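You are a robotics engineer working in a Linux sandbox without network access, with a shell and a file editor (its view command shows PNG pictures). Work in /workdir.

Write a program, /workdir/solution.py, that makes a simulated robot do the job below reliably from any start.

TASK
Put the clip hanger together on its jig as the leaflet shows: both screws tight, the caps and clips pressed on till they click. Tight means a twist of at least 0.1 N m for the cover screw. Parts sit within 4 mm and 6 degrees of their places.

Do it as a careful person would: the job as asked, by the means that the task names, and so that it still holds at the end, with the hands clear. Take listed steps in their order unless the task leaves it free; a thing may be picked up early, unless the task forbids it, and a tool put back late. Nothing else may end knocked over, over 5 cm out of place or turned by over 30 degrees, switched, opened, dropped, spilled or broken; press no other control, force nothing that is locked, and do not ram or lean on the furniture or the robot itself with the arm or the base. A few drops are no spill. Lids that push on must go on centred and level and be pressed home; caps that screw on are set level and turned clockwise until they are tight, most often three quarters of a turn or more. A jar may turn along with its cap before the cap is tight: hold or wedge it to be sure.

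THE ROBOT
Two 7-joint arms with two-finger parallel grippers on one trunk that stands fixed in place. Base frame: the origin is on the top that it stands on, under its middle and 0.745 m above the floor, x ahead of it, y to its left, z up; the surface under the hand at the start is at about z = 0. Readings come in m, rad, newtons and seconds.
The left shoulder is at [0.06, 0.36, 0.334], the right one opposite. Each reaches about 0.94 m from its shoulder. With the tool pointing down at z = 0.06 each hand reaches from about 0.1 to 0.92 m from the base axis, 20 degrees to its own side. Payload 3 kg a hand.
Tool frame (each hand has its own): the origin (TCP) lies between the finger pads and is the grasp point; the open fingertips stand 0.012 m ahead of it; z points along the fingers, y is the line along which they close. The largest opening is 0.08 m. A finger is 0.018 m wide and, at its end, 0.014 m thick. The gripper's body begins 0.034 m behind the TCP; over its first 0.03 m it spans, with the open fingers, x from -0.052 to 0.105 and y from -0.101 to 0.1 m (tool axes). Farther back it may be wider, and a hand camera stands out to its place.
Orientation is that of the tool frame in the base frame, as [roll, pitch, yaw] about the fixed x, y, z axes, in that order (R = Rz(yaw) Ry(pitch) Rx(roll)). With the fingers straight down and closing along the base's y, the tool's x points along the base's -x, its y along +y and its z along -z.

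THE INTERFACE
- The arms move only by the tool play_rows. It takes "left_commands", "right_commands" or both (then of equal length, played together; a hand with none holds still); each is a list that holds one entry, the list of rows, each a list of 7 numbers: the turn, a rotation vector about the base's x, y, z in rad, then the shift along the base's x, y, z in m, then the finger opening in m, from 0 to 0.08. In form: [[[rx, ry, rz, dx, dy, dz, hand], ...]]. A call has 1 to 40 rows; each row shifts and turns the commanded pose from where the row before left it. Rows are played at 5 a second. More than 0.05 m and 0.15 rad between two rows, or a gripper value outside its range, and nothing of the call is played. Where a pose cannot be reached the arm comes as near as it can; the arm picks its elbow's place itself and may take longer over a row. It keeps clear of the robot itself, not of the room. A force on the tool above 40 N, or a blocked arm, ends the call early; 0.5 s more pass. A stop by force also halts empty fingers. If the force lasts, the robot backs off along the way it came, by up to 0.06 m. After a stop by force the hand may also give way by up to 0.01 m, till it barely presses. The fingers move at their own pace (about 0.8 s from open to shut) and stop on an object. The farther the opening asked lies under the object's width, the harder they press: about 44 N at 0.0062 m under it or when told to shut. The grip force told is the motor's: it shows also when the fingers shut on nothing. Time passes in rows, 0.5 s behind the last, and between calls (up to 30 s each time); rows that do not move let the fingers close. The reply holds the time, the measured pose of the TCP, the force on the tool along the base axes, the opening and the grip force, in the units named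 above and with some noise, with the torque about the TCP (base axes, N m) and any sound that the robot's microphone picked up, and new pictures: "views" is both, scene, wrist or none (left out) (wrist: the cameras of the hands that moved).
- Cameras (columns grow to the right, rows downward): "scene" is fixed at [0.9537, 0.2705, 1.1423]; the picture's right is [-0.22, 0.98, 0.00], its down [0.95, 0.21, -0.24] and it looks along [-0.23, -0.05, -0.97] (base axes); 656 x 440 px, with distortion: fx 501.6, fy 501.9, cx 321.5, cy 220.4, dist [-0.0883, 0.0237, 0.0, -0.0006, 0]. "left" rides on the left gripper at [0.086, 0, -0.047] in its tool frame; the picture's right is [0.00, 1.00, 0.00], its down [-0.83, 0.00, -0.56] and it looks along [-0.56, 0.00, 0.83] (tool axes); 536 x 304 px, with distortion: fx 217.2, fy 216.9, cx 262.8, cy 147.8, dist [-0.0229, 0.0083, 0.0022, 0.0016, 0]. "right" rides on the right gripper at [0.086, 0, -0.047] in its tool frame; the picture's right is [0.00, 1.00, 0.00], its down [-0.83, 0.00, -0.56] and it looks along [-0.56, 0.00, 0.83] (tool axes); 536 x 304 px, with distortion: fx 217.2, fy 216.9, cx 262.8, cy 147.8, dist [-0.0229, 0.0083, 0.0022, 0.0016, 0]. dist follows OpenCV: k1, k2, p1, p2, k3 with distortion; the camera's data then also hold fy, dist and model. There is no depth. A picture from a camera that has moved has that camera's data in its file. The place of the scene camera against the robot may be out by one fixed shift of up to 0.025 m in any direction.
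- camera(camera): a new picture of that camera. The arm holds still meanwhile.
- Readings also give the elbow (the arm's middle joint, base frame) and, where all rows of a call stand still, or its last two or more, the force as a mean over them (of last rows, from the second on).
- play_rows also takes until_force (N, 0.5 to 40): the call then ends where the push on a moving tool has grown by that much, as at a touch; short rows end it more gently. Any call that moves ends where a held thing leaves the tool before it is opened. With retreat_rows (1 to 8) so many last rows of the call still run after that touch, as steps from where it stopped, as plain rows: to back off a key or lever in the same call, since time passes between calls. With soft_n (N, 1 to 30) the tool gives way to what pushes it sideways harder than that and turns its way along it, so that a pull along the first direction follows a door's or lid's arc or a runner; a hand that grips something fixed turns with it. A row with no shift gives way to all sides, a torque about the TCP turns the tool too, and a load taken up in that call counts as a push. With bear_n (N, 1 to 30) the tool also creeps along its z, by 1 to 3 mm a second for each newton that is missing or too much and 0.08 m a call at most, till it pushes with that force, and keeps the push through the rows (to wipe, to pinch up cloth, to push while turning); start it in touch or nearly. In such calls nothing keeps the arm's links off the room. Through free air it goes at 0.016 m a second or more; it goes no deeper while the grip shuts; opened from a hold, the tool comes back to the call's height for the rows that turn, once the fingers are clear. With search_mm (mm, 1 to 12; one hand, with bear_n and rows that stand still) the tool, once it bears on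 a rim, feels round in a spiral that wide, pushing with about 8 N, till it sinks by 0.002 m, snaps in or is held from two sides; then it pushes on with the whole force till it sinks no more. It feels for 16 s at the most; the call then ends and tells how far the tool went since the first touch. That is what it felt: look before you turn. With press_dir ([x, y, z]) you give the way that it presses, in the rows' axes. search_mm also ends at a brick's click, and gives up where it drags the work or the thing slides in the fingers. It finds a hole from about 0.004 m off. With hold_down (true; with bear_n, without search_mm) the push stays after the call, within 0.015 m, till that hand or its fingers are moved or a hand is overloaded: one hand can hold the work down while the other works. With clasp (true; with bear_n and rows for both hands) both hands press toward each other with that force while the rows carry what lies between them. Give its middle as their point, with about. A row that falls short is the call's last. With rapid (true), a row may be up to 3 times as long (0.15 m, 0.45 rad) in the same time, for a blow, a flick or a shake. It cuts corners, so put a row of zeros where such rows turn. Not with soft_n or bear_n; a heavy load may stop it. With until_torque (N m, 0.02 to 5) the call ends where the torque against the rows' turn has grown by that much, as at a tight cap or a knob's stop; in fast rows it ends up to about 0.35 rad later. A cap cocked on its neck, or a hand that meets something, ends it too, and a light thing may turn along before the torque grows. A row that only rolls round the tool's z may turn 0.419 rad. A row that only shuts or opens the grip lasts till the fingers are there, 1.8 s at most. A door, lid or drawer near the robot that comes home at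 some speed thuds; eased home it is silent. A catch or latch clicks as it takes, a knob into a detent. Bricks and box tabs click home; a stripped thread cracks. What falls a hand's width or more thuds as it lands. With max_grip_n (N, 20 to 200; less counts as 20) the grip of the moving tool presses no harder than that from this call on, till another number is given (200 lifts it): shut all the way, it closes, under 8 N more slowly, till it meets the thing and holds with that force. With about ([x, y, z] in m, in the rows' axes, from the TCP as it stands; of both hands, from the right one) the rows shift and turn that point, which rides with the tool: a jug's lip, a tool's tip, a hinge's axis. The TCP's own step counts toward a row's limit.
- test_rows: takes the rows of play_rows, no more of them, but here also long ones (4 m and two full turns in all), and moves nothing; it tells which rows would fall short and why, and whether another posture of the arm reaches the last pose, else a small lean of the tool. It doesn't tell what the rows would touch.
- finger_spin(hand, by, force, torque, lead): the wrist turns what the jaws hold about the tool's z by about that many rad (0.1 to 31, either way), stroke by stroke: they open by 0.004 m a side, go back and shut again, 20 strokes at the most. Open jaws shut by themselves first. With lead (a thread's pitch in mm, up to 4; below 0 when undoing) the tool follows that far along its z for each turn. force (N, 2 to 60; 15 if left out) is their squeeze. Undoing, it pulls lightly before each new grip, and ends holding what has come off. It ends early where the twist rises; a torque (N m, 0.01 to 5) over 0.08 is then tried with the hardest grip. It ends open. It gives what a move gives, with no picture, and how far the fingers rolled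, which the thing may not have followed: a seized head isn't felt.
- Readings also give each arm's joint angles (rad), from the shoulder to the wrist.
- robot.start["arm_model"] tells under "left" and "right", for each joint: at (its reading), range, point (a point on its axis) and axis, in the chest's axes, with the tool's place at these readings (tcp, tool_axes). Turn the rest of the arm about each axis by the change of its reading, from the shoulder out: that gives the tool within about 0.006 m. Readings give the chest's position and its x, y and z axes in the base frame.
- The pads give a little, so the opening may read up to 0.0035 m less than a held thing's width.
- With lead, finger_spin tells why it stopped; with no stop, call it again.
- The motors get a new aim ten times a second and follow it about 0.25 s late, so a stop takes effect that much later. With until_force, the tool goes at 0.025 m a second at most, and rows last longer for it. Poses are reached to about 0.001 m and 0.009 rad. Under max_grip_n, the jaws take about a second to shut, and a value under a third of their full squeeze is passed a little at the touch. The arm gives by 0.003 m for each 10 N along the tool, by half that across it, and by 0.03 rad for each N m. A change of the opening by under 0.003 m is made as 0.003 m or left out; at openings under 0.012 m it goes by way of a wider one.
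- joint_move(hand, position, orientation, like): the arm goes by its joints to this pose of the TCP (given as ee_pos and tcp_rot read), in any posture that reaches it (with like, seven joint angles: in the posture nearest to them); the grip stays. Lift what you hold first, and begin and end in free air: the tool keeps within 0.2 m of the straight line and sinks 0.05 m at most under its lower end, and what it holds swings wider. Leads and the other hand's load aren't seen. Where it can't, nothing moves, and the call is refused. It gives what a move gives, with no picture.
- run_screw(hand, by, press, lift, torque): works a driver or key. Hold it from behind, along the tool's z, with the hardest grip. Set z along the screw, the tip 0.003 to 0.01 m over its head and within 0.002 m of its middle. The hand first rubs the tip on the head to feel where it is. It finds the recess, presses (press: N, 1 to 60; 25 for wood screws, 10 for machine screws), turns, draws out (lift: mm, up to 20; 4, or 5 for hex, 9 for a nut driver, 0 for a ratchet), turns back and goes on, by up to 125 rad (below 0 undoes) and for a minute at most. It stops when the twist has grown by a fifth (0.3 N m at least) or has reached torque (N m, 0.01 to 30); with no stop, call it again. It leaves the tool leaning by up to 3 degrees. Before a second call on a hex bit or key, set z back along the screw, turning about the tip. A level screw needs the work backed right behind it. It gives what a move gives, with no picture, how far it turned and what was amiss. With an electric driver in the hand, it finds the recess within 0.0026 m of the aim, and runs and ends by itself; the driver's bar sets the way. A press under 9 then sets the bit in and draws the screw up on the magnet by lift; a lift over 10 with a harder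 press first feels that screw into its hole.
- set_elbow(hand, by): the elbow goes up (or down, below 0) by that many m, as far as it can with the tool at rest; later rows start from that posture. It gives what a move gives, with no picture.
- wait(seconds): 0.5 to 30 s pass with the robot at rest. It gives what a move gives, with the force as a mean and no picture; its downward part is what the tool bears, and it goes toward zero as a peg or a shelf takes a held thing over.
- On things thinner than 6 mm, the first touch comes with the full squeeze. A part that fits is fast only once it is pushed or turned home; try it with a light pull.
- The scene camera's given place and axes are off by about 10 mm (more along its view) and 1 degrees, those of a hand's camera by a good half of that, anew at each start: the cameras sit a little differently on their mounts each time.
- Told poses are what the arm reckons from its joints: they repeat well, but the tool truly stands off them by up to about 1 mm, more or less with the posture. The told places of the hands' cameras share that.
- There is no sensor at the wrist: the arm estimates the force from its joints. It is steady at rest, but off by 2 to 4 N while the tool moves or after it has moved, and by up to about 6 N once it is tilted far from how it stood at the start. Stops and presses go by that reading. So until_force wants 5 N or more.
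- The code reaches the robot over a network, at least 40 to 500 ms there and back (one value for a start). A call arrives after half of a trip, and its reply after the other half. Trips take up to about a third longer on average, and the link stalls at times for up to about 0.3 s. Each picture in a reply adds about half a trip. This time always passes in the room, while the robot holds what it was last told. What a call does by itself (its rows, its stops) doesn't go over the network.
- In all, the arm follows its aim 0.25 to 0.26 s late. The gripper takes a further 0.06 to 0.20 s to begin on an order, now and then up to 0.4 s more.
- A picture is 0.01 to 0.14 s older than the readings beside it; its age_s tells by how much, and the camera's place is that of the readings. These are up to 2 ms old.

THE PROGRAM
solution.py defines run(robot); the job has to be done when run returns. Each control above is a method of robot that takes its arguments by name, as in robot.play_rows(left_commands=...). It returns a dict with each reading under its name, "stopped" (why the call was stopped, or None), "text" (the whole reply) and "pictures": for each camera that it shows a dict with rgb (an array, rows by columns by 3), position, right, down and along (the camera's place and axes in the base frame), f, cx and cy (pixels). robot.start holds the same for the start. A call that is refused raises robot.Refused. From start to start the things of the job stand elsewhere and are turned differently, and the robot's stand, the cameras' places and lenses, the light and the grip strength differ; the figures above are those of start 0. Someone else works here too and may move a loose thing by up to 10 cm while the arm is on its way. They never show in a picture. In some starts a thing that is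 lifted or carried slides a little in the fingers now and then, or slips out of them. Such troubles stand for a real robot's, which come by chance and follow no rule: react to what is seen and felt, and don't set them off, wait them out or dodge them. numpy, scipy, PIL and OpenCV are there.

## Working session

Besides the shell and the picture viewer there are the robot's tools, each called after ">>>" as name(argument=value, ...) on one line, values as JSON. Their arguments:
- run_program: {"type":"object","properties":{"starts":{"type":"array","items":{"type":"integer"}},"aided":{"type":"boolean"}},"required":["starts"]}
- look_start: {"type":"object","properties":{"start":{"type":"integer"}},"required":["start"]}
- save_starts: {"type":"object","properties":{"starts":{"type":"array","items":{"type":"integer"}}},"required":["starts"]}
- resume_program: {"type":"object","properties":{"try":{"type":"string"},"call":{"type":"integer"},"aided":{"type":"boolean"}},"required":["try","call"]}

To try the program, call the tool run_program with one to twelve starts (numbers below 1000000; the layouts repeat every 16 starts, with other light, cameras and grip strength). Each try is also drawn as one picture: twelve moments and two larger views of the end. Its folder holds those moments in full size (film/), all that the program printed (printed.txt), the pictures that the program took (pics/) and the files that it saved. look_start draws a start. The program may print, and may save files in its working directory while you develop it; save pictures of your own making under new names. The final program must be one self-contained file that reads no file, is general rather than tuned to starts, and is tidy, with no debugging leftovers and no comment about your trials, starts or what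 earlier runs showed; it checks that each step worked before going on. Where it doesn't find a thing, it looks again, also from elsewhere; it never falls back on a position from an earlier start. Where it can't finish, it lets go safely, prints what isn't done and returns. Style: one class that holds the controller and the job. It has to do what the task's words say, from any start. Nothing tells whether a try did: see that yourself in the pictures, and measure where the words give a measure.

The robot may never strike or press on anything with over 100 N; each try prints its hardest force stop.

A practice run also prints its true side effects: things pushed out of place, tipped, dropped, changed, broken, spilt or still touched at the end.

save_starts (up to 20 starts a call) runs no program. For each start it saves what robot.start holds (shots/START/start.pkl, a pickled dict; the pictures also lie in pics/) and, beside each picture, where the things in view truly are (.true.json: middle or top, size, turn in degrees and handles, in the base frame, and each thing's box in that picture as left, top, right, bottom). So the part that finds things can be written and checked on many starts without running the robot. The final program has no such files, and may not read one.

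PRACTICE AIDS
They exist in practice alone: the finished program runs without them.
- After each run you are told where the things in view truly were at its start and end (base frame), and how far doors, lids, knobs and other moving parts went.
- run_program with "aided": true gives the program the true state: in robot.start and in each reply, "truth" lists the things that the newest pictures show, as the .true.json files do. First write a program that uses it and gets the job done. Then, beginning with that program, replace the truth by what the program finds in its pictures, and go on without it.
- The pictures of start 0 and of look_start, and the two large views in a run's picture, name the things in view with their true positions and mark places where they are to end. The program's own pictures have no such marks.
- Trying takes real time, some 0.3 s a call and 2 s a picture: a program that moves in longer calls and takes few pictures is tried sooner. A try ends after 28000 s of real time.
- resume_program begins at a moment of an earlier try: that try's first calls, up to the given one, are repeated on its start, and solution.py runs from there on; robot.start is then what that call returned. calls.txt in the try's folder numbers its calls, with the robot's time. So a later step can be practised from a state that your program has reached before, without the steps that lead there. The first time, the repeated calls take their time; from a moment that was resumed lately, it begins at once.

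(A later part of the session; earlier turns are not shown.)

```bash
cd /workdir && cat src/e_robot* src/f_plan* src/g_survey*
```

```text
class Assembler:
    """The controller and the job.

    A hand's pose is that of its upright frame: the origin is the grasp point, z points back along the fingers,
    y is the closing line and the camera is on the side of -x.
    """

    def __init__(self, robot):
        self.robot = robot
        self.reply = robot.start
        self.arms = robot.start["arm_model"]
        self.chest = 1000 * np.array(robot.start["chest position"])
        self.aim = {hand: self.hand(hand) for hand in HANDS}
        self.opening = dict.fromkeys(HANDS, WIDE)
        self.mount = {camera: np.eye(4) for camera in HANDS + ("scene",)}
        self.cast = {camera: cast_of(picture["rgb"].astype(np.float32))
                     for camera, picture in robot.start["pictures"].items()}
        self.held = dict.fromkeys(HANDS)
        self.things = [self.thing("base", shift(*self.shoulder(hand)[:2])) for hand in HANDS]
        self.ceiling = 275.0
        self.jig = None
        self.clicked = False
        self.misses = []

    # ------------------------------------------------------------ readings

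    def call(self, control, **arguments):
        self.reply = getattr(self.robot, control)(**arguments)
        self.clicked |= any(sound in str(self.reply.get("heard")) for sound in ("snap", "click"))
        return self.reply

    def hand(self, hand):
        pose = shift(*1000 * np.array(self.reply[hand + "_ee_pos"]))
        pose[:3, :3] = Rotation.from_euler("xyz", self.reply[hand + "_tcp_rot"]).as_matrix()
        return pose @ DOWN

    def width(self, hand):
        return 1000 * self.reply[hand + "_gripper_width"]

    def force(self, hand):
        return np.array(self.reply[hand + "_contact_force"])

    def view(self, camera, picture):
        told = shift(*1000 * np.array(picture["position"]))
        told[:3, :3] = Rotation.from_matrix(np.c_[picture["right"], picture["down"], picture["along"]]).as_matrix()
        view = SimpleNamespace(
            camera=camera, rgb=picture["rgb"].astype(np.float32), told=told, pose=told @ self.mount[camera],
            matrix=np.array([[picture["f"], 0, picture["cx"]], [0, picture.get("fy", picture["f"]), picture["cy"]],
                             [0, 0, 1]]),
            lens=np.array(picture.get("dist", np.zeros(5)), float), cast=self.cast[camera],
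            clear=np.pad(np.ones(np.array(picture["rgb"].shape[:2]) - 4, np.float32), 2))
        view.maps = colours(view.rgb, view.cast)
        if camera in HANDS:
            view.hand, view.width = self.hand(camera), self.width(camera)
            self.mask_fingers(view, 0.5 if self.mount[camera][:3, 3].any() else 7.0)
        return view

    @staticmethod
    def mask_fingers(view, margin):
        half = view.width / 2
        for side in (-1, 1):
            for levels in (((-TIP, 0, 14.5, 9), (9, 0, 15.5, 9.5)), ((9, 6, 15.5, 9.5), (34, 14, 30, 11))):
                corners = [(sx * (depth + margin), side * (half + y), z - margin)
                           for z, inner, outer, depth in levels for y in (inner - margin, outer + margin)
                           for sx in (-1, 1)]
                cv2.fillConvexPoly(view.clear, shadow(view, apply(view.hand, corners)), 0)

    def snap(self, hand):
        """A picture from the hand's camera, with the arm at rest."""
        self.play(hand, [self.aim[hand]] * 2, views="wrist")
        return self.view(hand, self.reply["pictures"][hand])

    # ------------------------------------------------------------ the arms

    def shoulder(self, hand):
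        return self.chest + 1000 * np.array(self.arms[hand]["point"][0])

    def distance(self, hand, pose):
        return norm(pose[:2, 3] - self.shoulder(hand)[:2])

    def nearest(self, pose):
        return min(HANDS, key=lambda hand: self.distance(hand, pose))

    def bearing(self, hand, pose):
        """The direction from the shoulder to the pose."""
        x, y, _ = pose[:3, 3] - self.shoulder(hand)
        return np.degrees(np.arctan2(y, x))

    def twist(self, hand, pose):
        """The hand's yaw, counted the way round that its wrist can go."""
        middle = self.bearing(hand, pose) + (-45 if hand == "left" else 45)
        return middle + wrap(yaw_of(pose) - middle)

    def links(self, hand, angles):
        """The hand's pose and the joints' points and axes at these joint angles."""
        arm = self.arms[hand]
        pose, points, axes = shift(*self.chest), [], []
        for point, axis, angle in zip(1000 * np.array(arm["point"]), unit(np.array(arm["axis"])), angles - arm["at"]):
            points.append(apply(pose, point))
            axes.append(pose[:3, :3] @ axis)
            joint = spin(*np.degrees(angle) * axis)
            joint[:3, 3] = point - joint[:3, :3] @ point
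            pose = pose @ joint
        tool = shift(*1000 * np.array(arm["tcp"]))
        tool[:3, :3] = np.array(arm["tool_axes"]).T
        return pose @ tool @ DOWN, np.array(points), np.array(axes)

    def posture(self, hand, pose):
        """The joints' points and axes with the elbow up and the hand at the pose, or None if that is hard on the arm."""
        sign = self.arms[hand]["axis"][0][2]
        bearing = self.bearing(hand, pose)
        angles = np.array([np.radians(sign * bearing), 0.7, 0, 1.8, 0, 0.8,
                           np.radians(sign * (bearing - self.twist(hand, pose)))])
        free = [0, 1, 3, 4, 5, 6]
        for _ in range(16):
            now, points, axes = self.links(hand, angles)
            turn = cv2.Rodrigues(pose[:3, :3] @ now[:3, :3].T)[0].ravel()
            error = np.r_[(pose[:3, 3] - now[:3, 3]) / 300, turn]
            if norm(error) < 0.002:
                low, high = np.array(self.arms[hand]["range"]).T
                easy = angles[3] > 0.62 and abs(angles[4]) < 1.3
                return (points, axes) if easy and np.all(np.minimum(angles - low, high - angles) > JOINT_MARGINS) else None
            jacobian = np.c_[np.cross(axes, now[:3, 3] - points) / 300, axes].T[:, free]
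            step = jacobian.T @ np.linalg.solve(jacobian @ jacobian.T + 1e-4 * np.eye(6), error)
            angles[free] += step * min(1, 0.5 / np.abs(step).max())
        return None

    def line(self, hand, start, end, stride=25.0):
        """Poses from start to end, a row apart, turning the way round that the wrist can go."""
        ends = np.array([np.r_[pose[:3, 3], turn_of(pose @ spin(z=-yaw_of(pose)))[:2], self.twist(hand, pose)]
                         for pose in (start, end)])
        span = ends[1] - ends[0]
        count = int(max(norm(span[:3]) / stride, (norm(span[3:5]) + abs(span[5])) / 8)) + 1
        return [shift(x, y, z) @ spin(a, b) @ spin(z=yaw)
                for x, y, z, a, b, yaw in np.linspace(*ends, count + 1)[1:]]

    def play(self, hand, poses, opening=None, **options):
        """Runs the hand through the poses; returns why it was stopped, or None."""
        if opening is not None:
            self.opening[hand] = float(np.clip(opening, 0, WIDE))
        for first in range(0, len(poses), 40):
            track = [self.aim[hand]] + poses[first:first + 40]
            steps = [gap(a, b) for a, b in zip(track, track[1:])]
            rows = [[*map(float, np.radians(step[3:])), *map(float, step[:3] / 1000), self.opening[hand] / 1000]
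                    for step in steps]
            reply = self.call("play_rows", **{hand + "_commands": [rows]}, **options)
            short = any(key.startswith(hand + " hand out of reach") for key in reply)
            astray = np.abs(gap(track[-1], self.hand(hand))).max() > 1.8
            self.aim[hand] = self.hand(hand) if reply["stopped"] or astray else track[-1]
            self.check_hold(hand)
            if reply["stopped"] or short:
                return reply["stopped"] or "out of reach"
        return None

    def move(self, hand, pose, stride=25.0, **options):
        return self.play(hand, self.line(hand, self.aim[hand], pose, stride), **options)

    def raise_elbow(self, hand):
        if abs(self.reply[hand + "_joint angles"][2]) > 0.15:
            self.call("set_elbow", hand=hand, by=0.3)

    def unwind(self, hand):
        """Rolls the hand back from wherever the wrist has spun it."""
        roll = np.degrees(self.reply[hand + "_joint angles"][6]) * self.arms[hand]["axis"][0][2]
        angles = np.linspace(0, roll, int(abs(roll) / 8) + 2)[1:]
        self.play(hand, [self.aim[hand] @ spin(z=angle) for angle in angles])

    # ------------------------------------------------------------ keeping clear

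    @staticmethod
    def thing(kind, pose):
        return SimpleNamespace(kind=kind, pose=pose, model=MODELS[kind], fitted=False)

    @staticmethod
    def heights(things):
        """A map of how high the things stand, one mm to a cell."""
        prisms = [apply(thing.pose, prism) for thing in things for prism in thing.model.prisms]
        heights = np.zeros((2000, 1400), np.float32)
        for prism in sorted(prisms, key=lambda prism: prism[:, 2].max()):
            hull = cv2.convexHull(np.int32(16 * (prism[:, :2] - CORNER)))
            cv2.fillConvexPoly(heights, hull, prism[:, 2].max(), shift=4)
        return heights

    def lying(self, without=None):
        """The known things that are in no hand."""
        apart = [held.thing for held in self.held.values() if held] + [without]
        return [thing for thing in self.things if not any(thing is other for other in apart)]

    def relief(self, without=None):
        """The height of all that lies about: as it is, and widened by 2, 7 and 12 mm."""
        heights = np.maximum(self.heights(self.lying(without)), self.ceiling)
        return {margin: cv2.dilate(heights, np.ones((2 * margin + 1,) * 2)) for margin in (0, 2, 7, 12)}

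    @staticmethod
    def height_at(heights, points):
        column, row = np.clip(np.round(points[..., :2] - CORNER).astype(int), 0, (1399, 1999)).T
        return heights[row, column].T

    def depth(self, heights, points, floor=0.0):
        """How far the deepest of the points lies in the relief; below zero, how far it is above it."""
        return (np.maximum(self.height_at(heights, points), floor) - points[:, 2]).max()

    @staticmethod
    def fingers(opening):
        return np.array([(x, side * (opening / 2 + y), z) for side in (-1, 1) for x in np.linspace(-9, 9, 5)
                         for y, z in ((0, -TIP), (5, -TIP), (10, -TIP), (14, -TIP), (16, 9), (22, 17), (28, 25))])

    def bulk(self, hand, pose):
        """Points on the gripper's body and the arm, or None if the pose is out of easy reach."""
        posture = self.posture(hand, pose)
        if posture is None:
            return None
        joints, axes = posture
        back = axes[4] * np.sign(axes[4] @ (joints[3] - joints[4]))
        inward = axes[5] * self.arms[hand]["axis"][0][2]
        balls = [(apply(pose, (0, 0, 207)), 55), (joints[4], 75)]
        balls += [(joints[3] + aside * axes[3], 72) for aside in (-70, 0, 70)]
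        balls += [(centre, 75) for centre in np.linspace(joints[1], joints[2], 12)]
        balls += [(joints[4] + along * back + aside * inward, radius + along / 15) for along in range(0, 331, 30)
                  for aside, radius in ((0, 62), (np.interp(along, (120, 270), (82, 10)), 54))]
        points = np.vstack([centre + radius * BALL for centre, radius in balls])
        return np.vstack([apply(pose, BODY), points[norm(points[:, :2] - joints[0, :2], axis=1) > 120]])

    def is_clear(self, hand, pose, relief, margin=4.0):
        bulk = self.bulk(hand, pose)
        return bulk is not None and self.depth(relief[7], bulk) < -margin

    def way(self, hand, stops, relief):
        """The poses of the lowest clear way through the stops, and its cost."""
        poses = stops[:1] + [pose for a, b in zip(stops, stops[1:]) for pose in self.line(hand, a, b)]
        held = self.held[hand]
        low = self.fingers(self.opening[hand])
        if held:
            low = np.vstack([low, apply(held.pose, held.thing.model.skin)])
        floor = 0 if len(poses) < 5 else 20 if held else 45
        heights, cost = [], len(poses)
        for pose in poses:
            bulk = self.bulk(hand, pose)
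            if bulk is None:
                bulk, cost = apply(pose, BODY), cost + 50
            lift = max(self.depth(relief[12], apply(pose, low), floor) + 8, self.depth(relief[12], bulk) + 8, 0)
            heights.append(pose[2, 3] + lift)
            cost += lift / (20 if held else 100)
        raised = [shift(z=min(height, 400) - pose[2, 3]) @ pose
                  for pose, height in zip(poses, ndimage.maximum_filter1d(heights, 3))]
        corners = stops[:1] + raised + stops[-1:]
        return cost, [pose for a, b in zip(corners, corners[1:]) for pose in self.line(hand, a, b, 40)]

    def travel(self, hand, goal, opening=None):
        """Takes the hand to the goal, over or round everything known; returns why it was stopped, or None.

        The elbow sinks as the hand turns, so it is raised again after each part of the turn.
        """
        if opening is not None:
            self.opening[hand] = opening
        self.raise_elbow(hand)
        start, relief = self.aim[hand], self.relief()
        cost, poses = self.way(hand, [start, goal], relief)
        direct = self.line(hand, start, goal)
        if cost > 2 * len(direct) + 15:
            for radius in (120, 240):
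                for x, y in arc(0, 0, radius, range(0, 360, 60)):
                    other = self.way(hand, [start, shift(x, y) @ direct[len(direct) // 2], goal], relief)
                    cost, poses = min((cost, poses), other, key=lambda way: way[0])
        turned = np.cumsum([norm(gap(a, b)[3:]) for a, b in zip([start] + poses, poses)])
        legs = turned // (turned[-1] / (turned[-1] // 65 + 1) + 0.01)
        for leg in np.unique(legs):
            stopped = self.play(hand, [pose for pose, own in zip(poses, legs) if own == leg])
            if stopped:
                return stopped
            self.raise_elbow(hand)
        return None

    def viewpoint(self, hand, point, distance, yaw, pitch=20.0):
        """A clear pose from which the hand's camera looks at the point, as near to the wish as can be."""
        relief = self.relief()
        changes = sorted((abs(turn) / 45 + abs(tip) / 12 + farther / 30, turn, tip, farther)
                         for turn in range(-180, 180, 30) for tip in range(-50, 21, 10) for farther in range(0, 241, 30))
        for _, turn, tip, farther in changes:
            pose = shift(*point) @ spin(z=yaw + turn) @ spin(y=pitch + tip) @ shift(*-LENS - SIGHT * (distance + farther))
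            if self.depth(relief[12], apply(pose, self.fingers(self.opening[hand])), 15) < -8:
                if self.is_clear(hand, pose, relief, 10):
                    return pose
        return None

    # ------------------------------------------------------------ finding things

    def park(self, hand):
        if norm(gap(self.aim[hand], PARKS[hand])[:3]) > 30:
            self.travel(hand, PARKS[hand])

    def look(self, hand, point, distance, yaw, pitch=20.0):
        """A list with the hand's view of the point; it is empty if the point can't be looked at."""
        self.park(HANDS[1 - HANDS.index(hand)])
        if not self.held[hand]:
            self.opening[hand] = WIDE
        pose = self.viewpoint(hand, point, distance, yaw, pitch)
        if pose is None:
            return []
        self.travel(hand, pose)
        return [self.snap(hand)]

    def look_on_jig(self, hand, x, y, distance, yaw=0.0, pitch=20.0, z=PLATE_TOP):
        return self.look(hand, apply(self.jig.pose, (x, y, z)), distance, yaw_of(self.jig.pose) - 90 + yaw, pitch)

    @staticmethod
    def spot_jig(view, rough, turns=(0,)):
        """The jig's pose in a view, after its score; an uncalibrated camera may put it above or under the table."""
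        yaws = [yaw_of(rough) + turn + change for turn in turns for change in range(-4, 5, 2)]
        return best_of([spot_colour([view], "jig", rough[:2, 3], 40, z, 2.0, yaws) for z in range(-36, 37, 6)])

    def find_jig(self):
        """Finds the jig by its green plate, and which way it faces by its blocks; returns the views taken."""
        _, plate = best_of([spot_colour([self.view(camera, picture)], "plate", (550, 0), 600, 0, 3.0)
                            for camera, picture in self.reply["pictures"].items()])
        for x, y in [plate[:2, 3]] + [(x, y) for y in (100, 400, -150) for x in (650, 400)]:
            for view in self.look("left", (x, y, 0), 370, 0, 25):
                _, plate = spot_colour([view], "plate", (x, y), 300, 0, 3.0)
                score, pose = self.spot_jig(view, plate, (0, 180))
                if score > 0.4:
                    self.jig = self.thing("jig", frame(*pose[:2, 3], 0, yaw_of(pose)))
                    self.things.append(self.jig)
                    return [view]
        raise RuntimeError("the jig was not found")

    def note_tall_things(self, views):
        """Notes where the leaflet and the screwdriver stand, so that the hands can go low."""
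        self.things = [thing for thing in self.things if thing.kind not in ("leaflet", "screwdriver")]
        for view in views:
            view.pose = view.told @ self.mount[view.camera]
        score, pose = find_leaflet([masked(view, [self.jig], 15) for view in views], self.jig.pose)
        if score > 0.1:
            self.things.append(self.thing("leaflet", pose))
        score, pose = best_of([spot([view], "screwdriver", view.pose[:2, 3], 450, 0) for view in views])
        if score > 0.33:
            self.things.append(self.thing("screwdriver", pose))
        self.ceiling = 0.0

    def calibrate(self, hand):
        """Measures how the hand's camera sits on its mount, from pictures of the jig."""
        if hand == "left":
            plan = [(0, 0, 230, 0, 30), (110, -20, 150, 0, 20), (-110, -20, 150, 0, 20), (-60, 0, 170, -80, 30),
                    (0, 0, 170, -170, 5), (60, 0, 170, 80, 0), (0, 0, 120, -10, 0)]
        else:
            plan = [(-70, 0, 230, 0, 10), (-130, -20, 150, 0, 10), (20, 0, 150, 0, 10), (-70, 0, 170, -60, 0),
                    (-70, 0, 170, 100, 25), (-70, 0, 170, 190, 25), (-50, 0, 130, 40, 0)]
        for turn in (0, 20, -20):
            views = [view for x, y, distance, yaw, pitch in plan
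                     for view in self.look_on_jig(hand, x, y, distance, yaw + turn, pitch)]
            guesses = [self.spot_jig(view, self.jig.pose)[1] for view in views]
            mount, pose, error = calibrate(views, guesses, self.jig.pose)
            if error < 0.6:
                self.mount[hand] = mount
                return pose
        raise RuntimeError(f"the {hand} camera could not be calibrated")

    def prepare(self):
        """Finds the jig, calibrates the cameras and finds all that lies round the jig."""
        views = self.find_jig()
        for hand, side in zip(HANDS, (1, -1)):
            views += self.look_on_jig(hand, side * 420, 100, 370, 0, 25)
            views += self.look_on_jig(hand, side * 120, 250, 350, 180, 10, z=80)
        self.note_tall_things(views)
        self.calibrate("right")
        self.jig.pose = self.calibrate("left")
        self.note_tall_things(views)
        self.survey()

    def hide_others(self, view, kind, thing=None, work=True):
        """The view without the known things that could be taken for a part of this kind, the work included or not."""
        grounds = [] if "wood" in MODELS[kind].colours else ["board"]
        others = [other for other in self.things if other is not thing and other.kind not in grounds + ["jig"]
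                  and (work or not other.fitted or other.kind == kind)]
        if kind in ("board", "left arm", "right arm"):
            return masked(masked(view, others, 2), [SimpleNamespace(pose=self.jig.pose, model=MODELS["blocks"])], 2)
        if kind in ("screw", "clip"):
            return masked(masked(view, others, 6), [SimpleNamespace(pose=self.jig.pose, model=MODELS["blocks"])], 3)
        return masked(view, others, 2)

    def floors(self, kind, pose, doubt=0.0):
        """The heights on which a part may lie there: those of the table, the board, the jig's plate or the work."""
        points = np.vstack([apply(pose, MODELS[kind].skin) + (x, y, 0) for x, y in arc(0, 0, doubt, range(0, 360, 90))])
        heights = self.height_at(self.heights([thing for thing in self.things if thing.kind in ("jig", "board")]), points)
        floors = {0.0 if height < 4 else 8.0 if height < 10 or 16.9 < height < 19 else PLATE_TOP for height in heights}
        floors |= set(self.height_at(self.heights([thing for thing in self.things if thing.fitted]), points).round()) - {0}
        return sorted(floors | {18.0} if 8 in floors and kind in ("cover", "yoke") else floors)

    def seek(self, views, kind, centre, reach, thing=None, work=True):
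        """The rough pose of the thing, or of another part of its kind than those known, or None."""
        views = [self.hide_others(view, kind, thing, work) for view in views]
        if not views:
            return None
        score, pose = spot(views, kind, centre, reach, 0 if thing is None else min(thing.pose[2, 3], 18 if work else 45))
        if kind != "board":
            middle = apply(pose, MODELS[kind].middle)
            score, pose = best_of([spot(views, kind, middle, 15, floor) for floor in self.floors(kind, pose)])
        return pose if score > SURE.get(kind, 0.52) else None

    def note_board(self, views):
        pose = self.seek(views, "board", self.jig.pose[:2, 3], 620)
        if pose is not None:
            views = [view for view in views if norm(view.pose[:2, 3] - pose[:2, 3]) < 260]
            poses = [pose @ spin(z=turn + change) for turn in (0, 180) for change in (-1.5, 0, 1.5)]
            pose = search(views, MODELS["board"].edges, poses, 6, 1.0)
            self.things.append(self.thing("board", refine(views, "board", pose, LEVEL)[0]))

    def note_parts(self, views):
        for index, kind in enumerate(PARTS):
            if sum(thing.kind == kind for thing in self.things) > PARTS[:index].count(kind):
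                continue
            pose = self.seek(views, kind, self.jig.pose[:2, 3], 620)
            if pose is not None:
                self.things.append(self.thing(kind, pose))
        plates = sorted((thing for thing in self.things if thing.kind in ("cover", "yoke") and not thing.fitted),
                        key=lambda thing: darkness(views, thing.pose))
        if len(plates) == 2:
            for thing, kind in zip(plates, ("yoke", "cover")):
                thing.kind, thing.model = kind, MODELS[kind]

    def survey(self):
        """Looks the table over, from other sides if need be, till every loose part is found."""
        for shifted, yaw in ((0, 0), (70, 50), (-70, -50)):
            views = [view for hand, side in zip(HANDS, (1, -1))
                     for x, y in ((140, -140), (140, 70), (140, 280), (430, 280), (430, 70), (430, -140))
                     for view in self.look_on_jig(hand, side * x + shifted, y + shifted / 2, 270, yaw, z=0)]
            self.things = [thing for thing in self.things if thing.fitted or thing.kind not in PARTS + ["board"]]
            self.note_board(views)
            self.note_parts(views)
            if sum(thing.kind in PARTS for thing in self.things) == len(PARTS):
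                return
```

```bash
cd /workdir && cat src/h_pick* src/j_job* x_dev.py
```

```text
    # ------------------------------------------------------------ taking and carrying

    def missed(self, pose):
        """How often a grip or a resting place like this one has come to nothing."""
        return sum(norm(gap(pose, miss)[:3]) < 12 and norm(gap(pose, miss)[3:]) < 20 for miss in self.misses)

    def holds(self, thing):
        """The ways to hold a thing, cheapest first: the hand's pose in its frame, with an opening and a cost."""
        holds = []
        for grip in thing.model.grips:
            penalty = 1.5 * self.missed(thing.pose @ grip.pose)
            for lean in grip.leans:
                for rise in (0, grip.slack / 2, grip.slack):
                    corner = 4 * np.sin(np.radians(abs(lean)))
                    pose = grip.pose @ shift(z=rise + corner) @ spin(y=lean) @ shift(-5 * np.sign(lean), 0, TIP)
                    holds += [SimpleNamespace(grip=grip, pose=pose, width=grip.width, opening=min(grip.width + spare, WIDE),
                                              play=grip.play, suits=grip.cost < 1 and not lean,
                                              cost=grip.cost + abs(lean) / 10 + rise / 5 + 8 / spare + penalty)
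                              for spare in (14, 7)]
        return sorted(holds, key=lambda hold: hold.cost)

    def has_room(self, pose, hold, relief):
        fingers = np.vstack([self.fingers(hold.opening), self.fingers(hold.width)])
        return self.depth(relief[2], apply(pose, fingers)) < 0 and self.depth(relief[7], apply(pose, BODY)) < -4

    def can_reach(self, hand, pose, relief):
        return self.is_clear(hand, pose, relief) and self.posture(hand, shift(z=45) @ pose) is not None

    def best_seat(self, hand, hold, seats, relief):
        """Of the seats on which the hand can fit a part that it holds so, the easiest for its wrist; or None."""
        seats = sorted(seats, key=lambda seat: abs(self.twist(hand, seat @ hold.pose) - self.bearing(hand, seat)))
        return next((seat for seat in seats if hold.suits and self.distance(hand, seat @ hold.pose) < 770
                     and self.can_reach(hand, seat @ hold.pose, relief)), None)

    def plan(self, thing, seats, hands=HANDS, direct=False, relief=None):
        """The best way to take the thing, or None; seat is set if the hand can go on to fit it there."""
        relief = relief or self.relief(thing)
        best = None
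        for hold in self.holds(thing):
            pose = thing.pose @ hold.pose
            if best and hold.cost >= best.cost or direct and not hold.suits or not self.has_room(pose, hold, relief):
                continue
            for hand in hands:
                if self.can_reach(hand, pose, relief):
                    seat = self.best_seat(hand, hold, seats, relief)
                    cost = hold.cost + 4 * (seat is None) + self.distance(hand, pose) / 1000
                    if (not best or cost < best.cost) and not (direct and seat is None):
                        best = SimpleNamespace(hand=hand, hold=hold, seat=seat, cost=cost)
        return best

    def measure(self, thing, pose, views):
        """A loose part's exact pose from a rough one, after the share of its edges that agree with it."""
        kind = thing.kind
        views = [self.hide_others(view, kind, thing, False) for view in views]
        if kind == "screw":
            middle = apply(pose, thing.model.middle)
            return best_of([refine_screw(views, middle, floor) for floor in self.floors(kind, shift(*middle), 9)])
        if kind == "cap":
            pose, share = refine(views, kind, pose, LEVEL)
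            return share, shift(*pose[:3, 3])
        pose, share = refine(views, kind, pose, FREE)
        floor = min(self.floors(kind, pose), key=lambda floor: abs(floor - pose[2, 3]))
        if kind != "hook" and tilt_of(pose) < (25 if kind == "bar" else 8) and abs(pose[2, 3] - floor) < 6:
            flat, flat_share = refine(views, kind, frame(*pose[:2, 3], floor, yaw_of(pose)), LEVEL)
            if flat_share > share - 0.1:
                return flat_share, flat
        return share, pose

    def inspect(self, hand, thing):
        """Looks closely at a loose part and notes how it lies; returns the views, none if it isn't there."""
        kind, middle = thing.kind, apply(thing.pose, thing.model.middle)
        yaw, pitch = self.bearing(hand, thing.pose), 20
        if kind in ACROSS:
            yaw, pitch = yaw + wrap(2 * (yaw_of(thing.pose) + ACROSS[kind] - yaw)) / 2, 0 if kind == "clip" else 20
        views = self.look(hand, middle, NEAR.get(kind, 130), yaw, pitch)
        if kind == "screw" and views:
            views += self.look(hand, middle, 110, yaw_of(views[0].hand) + (-90 if hand == "left" else 90), 5)
        for work in (True, False) if views else ():
            poses = [pose for pose in (self.seek(views, kind, middle, 60, thing, work), thing.pose) if pose is not None]
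            share, pose = best_of([self.measure(thing, pose, views) for pose in poses])
            if share > (0.5 if kind == "screw" else 0.55):
                thing.pose = pose @ frame(0, -20, 0, 180) if kind == "clip" and jaw_sign(views[0], pose) < 0 else pose
                return views
        return []

    def find_again(self, hand, thing):
        """Seeks a part that is not where it was: first round that place, then on the whole table."""
        middle = apply(thing.pose, thing.model.middle)
        for turn in (0, 70):
            views = self.look(hand, middle, 280, self.bearing(hand, thing.pose) + turn)
            pose = self.seek(views, thing.kind, middle, 200, thing)
            if pose is not None:
                thing.pose = pose
                return
        self.survey()

    def set_fingers(self, hand, opening):
        self.play(hand, [self.aim[hand]], opening)

    def ease(self, hand):
        """Takes the pressure off after a touch."""
        self.move(hand, shift(z=max(self.force(hand)[2], 0) / STIFFNESS) @ self.aim[hand])

    def is_unmoved(self, thing, view):
        if thing.kind == "screw":
            share, pose = self.measure(thing, thing.pose, [view])
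            return share > 0.35 and norm(apply(pose, thing.model.middle) - apply(thing.pose, thing.model.middle)) < 8
        layers = layers_of(self.hide_others(view, thing.kind, thing, False), thing.kind, thing.pose)
        return fit(layers, thing.pose, (2, 2, 1, 1, 1, 1), (6, 3, 1.5))[1] > 0.5

    def pick(self, hand, thing, hold, views):
        """Grips the thing, if a last look finds it unmoved; returns whether it is in the hand."""
        planned = thing.pose @ hold.pose
        self.travel(hand, shift(z=45) @ planned, hold.opening)
        view = self.snap(hand)
        if not self.is_unmoved(thing, view):
            return False
        _, thing.pose = self.measure(thing, thing.pose, views + [view])
        goal = thing.pose @ hold.pose
        if norm(gap(planned, goal)[3:]) > 15:
            return False
        self.move(hand, shift(z=30) @ goal)
        if self.move(hand, goal, 4, until_force=8):
            self.ease(hand)
        x, _, z = (inv(goal) @ self.hand(hand))[:3, 3]
        if z < 2.5:
            self.set_fingers(hand, 0)
            if -hold.play - 2 < self.width(hand) - hold.width < hold.play and self.width(hand) > 1.5:
                self.held[hand] = SimpleNamespace(thing=thing, width=self.width(hand),
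                                                  pose=shift(-x, 0, -z) @ inv(hold.pose))
                return True
            self.set_fingers(hand, hold.opening)
        self.move(hand, shift(z=30) @ goal)
        return False

    def let_go(self, hand, spare=8.0):
        """Opens the fingers and lifts the hand off."""
        held, self.held[hand] = self.held[hand], None
        held.thing.pose = self.hand(hand) @ held.pose
        self.set_fingers(hand, max(held.width + spare, 14))
        self.move(hand, shift(z=30) @ self.aim[hand], 10)

    def check_hold(self, hand):
        """Breaks off the step if the part has left the hand, and notes it as lying below."""
        held = self.held[hand]
        if held and abs(self.width(hand) - held.width) > min(2.5, held.width / 2):
            self.let_go(hand)
            floor = self.height_at(self.heights(self.work()), apply(held.thing.pose, held.thing.model.middle))
            held.thing.pose = frame(*held.thing.pose[:2, 3], floor, yaw_of(held.thing.pose))
            raise InterruptedError(f"the {held.thing.kind} slipped out")

    def carry(self, hand, goal):
        """Takes the held part to the hand's goal; returns whether it arrived."""
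        return any(not self.travel(hand, goal) for _ in range(3))

    def free_places(self, thing, relief):
        """Poses on and round the jig in which the thing would lie flat and clear, the handiest first."""
        now, rest = thing.pose, LYING if thing.kind == "screw" else shift(*-thing.model.middle[:2])
        spots = np.array([(x, y, 0) for x in range(-400, 401, 20) for y in range(-130, 211, 20)], float)
        places = []
        for yaw in range(0, 360, 30):
            points = spots[:, None] + apply(spin(z=yaw) @ rest, thing.model.skin)
            inside = np.all(np.abs(points[..., :2] - (0, 40)) < (430, 190), axis=(1, 2))
            low = self.height_at(relief[0], apply(self.jig.pose, points)).min(1)
            high = self.height_at(relief[12], apply(self.jig.pose, points)).max(1)
            for (x, y, _), floor in zip(spots[inside & (low == high)], low[inside & (low == high)]):
                pose = self.jig.pose @ frame(x, y, floor, yaw) @ rest
                if floor in (0, PLATE_TOP):
                    turn = abs(wrap(yaw_of(pose) - yaw_of(now)))
                    places.append((norm(pose[:2, 3] - now[:2, 3]) / 100 + turn / 90 + (floor == 0), pose))
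        return [pose for _, pose in sorted(places, key=lambda place: place[0])]

    def put_down(self, hand, pose):
        goal = pose @ inv(self.held[hand].pose)
        if self.carry(hand, shift(z=14) @ goal):
            if self.move(hand, shift(z=-4) @ goal, 2, until_force=6):
                self.ease(hand)
            self.let_go(hand)

    def ferry(self, hand, seats):
        """Lays the held part where a hand can take it in a way that suits its seat."""
        held, relief = self.held[hand], self.relief()
        kind, doubt = held.thing.kind, 12 if held.thing.kind == "screw" else 3
        fitters = [other for other in HANDS if self.distance(other, seats[0]) < 760]
        for pose in self.free_places(held.thing, relief):
            near = [other for other in fitters if self.distance(other, pose) < 730]
            if near and not self.missed(pose) and self.can_reach(hand, pose @ inv(held.pose), relief):
                landings = (self.thing(kind, nudge(pose, (0, 0, 0, 0, 0, turn))) for turn in (0, -doubt, doubt))
                if all(self.plan(landing, seats, near, True, relief) for landing in landings):
                    self.misses.append(pose)
                    return self.put_down(hand, pose)
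        self.put_down(hand, held.thing.pose)

    def take(self, kind, seats):
        """Gets a loose part of this kind into a hand that can fit it; returns that hand and its seat."""
        for _ in range(12):
            loose = [thing for thing in self.things if thing.kind == kind and not thing.fitted]
            if not loose:
                self.survey()
                continue
            in_the_way = [thing for thing in loose if norm(gap(thing.pose, seats[0])[:2]) < 30]
            plans = [(self.plan(thing, seats), thing) for thing in in_the_way or loose]
            plan, thing = min(plans, key=lambda pair: pair[0].cost if pair[0] else np.inf)
            hand = plan.hand if plan else self.nearest(thing.pose)
            views = self.inspect(hand, thing)
            if not views:
                self.find_again(hand, thing)
                continue
            plan = self.plan(thing, seats, [hand])
            if not plan:
                continue
            if not self.pick(hand, thing, plan.hold, views):
                self.misses.append(thing.pose @ plan.hold.grip.pose)
            elif plan.seat is None:
                self.ferry(hand, seats)
            else:
                return hand, plan.seat
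        raise RuntimeError(f"the {kind} could not be taken")

    # ------------------------------------------------------------ the job

    def studs(self):
        """Where the studs of the hanger's arms stand, by the side that they are on."""
        return {side: apply(self.part(kind).pose, (side * STUD[0], STUD[1], 14))
                for side, kind in ((1, "right arm"), (-1, "left arm"))}

    def place_of(self, kind, side):
        """The pose in which a part comes to rest on the work, before it is screwed or pressed home."""
        if kind == "yoke":
            return self.jig.pose @ shift(z=PLATE_TOP)
        if kind == "cap":
            return shift(*self.studs()[side][:2], 44)
        if kind == "clip":
            return level(self.part("bar").pose) @ shift(side * 85, -27, 2)
        if kind == "bar":
            right, left = self.studs().values()
            return frame(*(right + left) / 2, np.degrees(np.arctan2(*(right - left)[1::-1])))
        yoke, facing = self.part("yoke").pose, yaw_of(self.jig.pose)
        middle = frame(*yoke[:2, 3], 0, facing + wrap(2 * (yaw_of(yoke) - facing)) / 2)
        return middle @ {"cover": shift(z=30), "screw": shift(side * 24, 0, 29.2)}.get(kind, shift(z=16))

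    def fit_part(self, kind, side, depth):
        """Takes a part, fits it and makes sure that it sits; if not, takes it again."""
        finish = {"screw": self.run_down, "cap": self.snap_on, "clip": self.snap_on}.get(kind, self.leave)
        for _ in range(7):
            place = self.place_of(kind, side)
            seats = [place @ spin(z=yaw) for yaw in range(0, 360, max(MODELS[kind].turn, 30))]
            with suppress(InterruptedError):
                hand, seat = self.take(kind, seats)
                thing, self.clicked = self.held[hand].thing, False
                if self.insert(hand, seat, depth) and finish(hand, thing, seat):
                    return
                if self.held[hand]:
                    self.ferry(hand, seats)
        raise RuntimeError(f"the {kind} could not be fitted")

    def tighten_screws(self):
        for screw in self.work():
            if screw.kind == "screw":
                self.tighten(self.nearest(screw.pose), screw)
        self.review(self.nearest(self.jig.pose), apply(self.jig.pose, (0, -60, 30)))

    def withdraw(self):
        """Lays down whatever is still held and takes both hands away from the work."""
        for hand in HANDS:
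            with suppress(InterruptedError):
                if self.held[hand]:
                    self.ferry(hand, [self.jig.pose])
                if self.held[hand]:
                    self.lower(hand, shift(z=-self.hand(hand)[2, 3]) @ self.hand(hand), 0)
                    self.let_go(hand)
            self.park(hand)

    def assemble(self):
        to_do = list(STEPS)
        try:
            self.prepare()
            while to_do:
                name, part = to_do[0]
                if part:
                    self.fit_part(*part)
                else:
                    self.tighten_screws()
                to_do.pop(0)
        except (RuntimeError, self.robot.Refused) as error:
            print(f"Stopped: {error}. Not done: {', '.join(name for name, _ in to_do)}.")
        else:
            print("The clip hanger is put together.")
        self.withdraw()


def run(robot):
    Assembler(robot).assemble()
import time as _time
def has(a,k,n=1): return sum(t.kind==k and t.fitted for t in a.things)>=n
for _x in('touch','run_down','snap_on','survey','ferry','tighten'): trace(_x)
_fp=Assembler.fit_part; _ts=Assembler.tighten_screws; _pr=Assembler.prepare; _times=[]
def _done(self,name):
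    self.done=getattr(self,'done',[])+[name]; save(self,name); _times.append('%s %d/%d'%(name,_calls[0],self.reply['time_s']))
def _fit_part(self,kind,side,depth):
    name=kind.replace(' ','')+{0:'',1:'1',-1:'2'}[side*(' ' not in kind)]
    if name not in self.done: L('STEP',name); _fp(self,kind,side,depth); _done(self,name)
def _tighten(self):
    if 'tight' not in self.done: L('STEP tight'); _ts(self); _done(self,'tight')
def _prepare(self):
    if 'prep' not in getattr(self,'done',[]): _pr(self); _done(self,'prep')
Assembler.fit_part=_fit_part; Assembler.tighten_screws=_tighten; Assembler.prepare=_prepare
def _guard(name):
    f=getattr(Assembler,name)
    def w(self,*x,**k):
        if _calls[0]>LIMIT and not getattr(self,'over',0): self.over=1; raise RuntimeError('call limit')
        return f(self,*x,**k)
    setattr(Assembler,name,w)
LIMIT=1100; _guard('inspect'); _guard('survey')
def run(robot):
    a=restore(robot) if _STATE else Assembler(robot); t0=_time.time()
    try: a.assemble()
    except Exception as e: L(_tb.format_exc()); print(_tb.format_exc()[-400:])
    L('END',' '.join(_times)); print(_times[-1:],_calls[0],'calls %.0fs real'%(_time.time()-t0))
```

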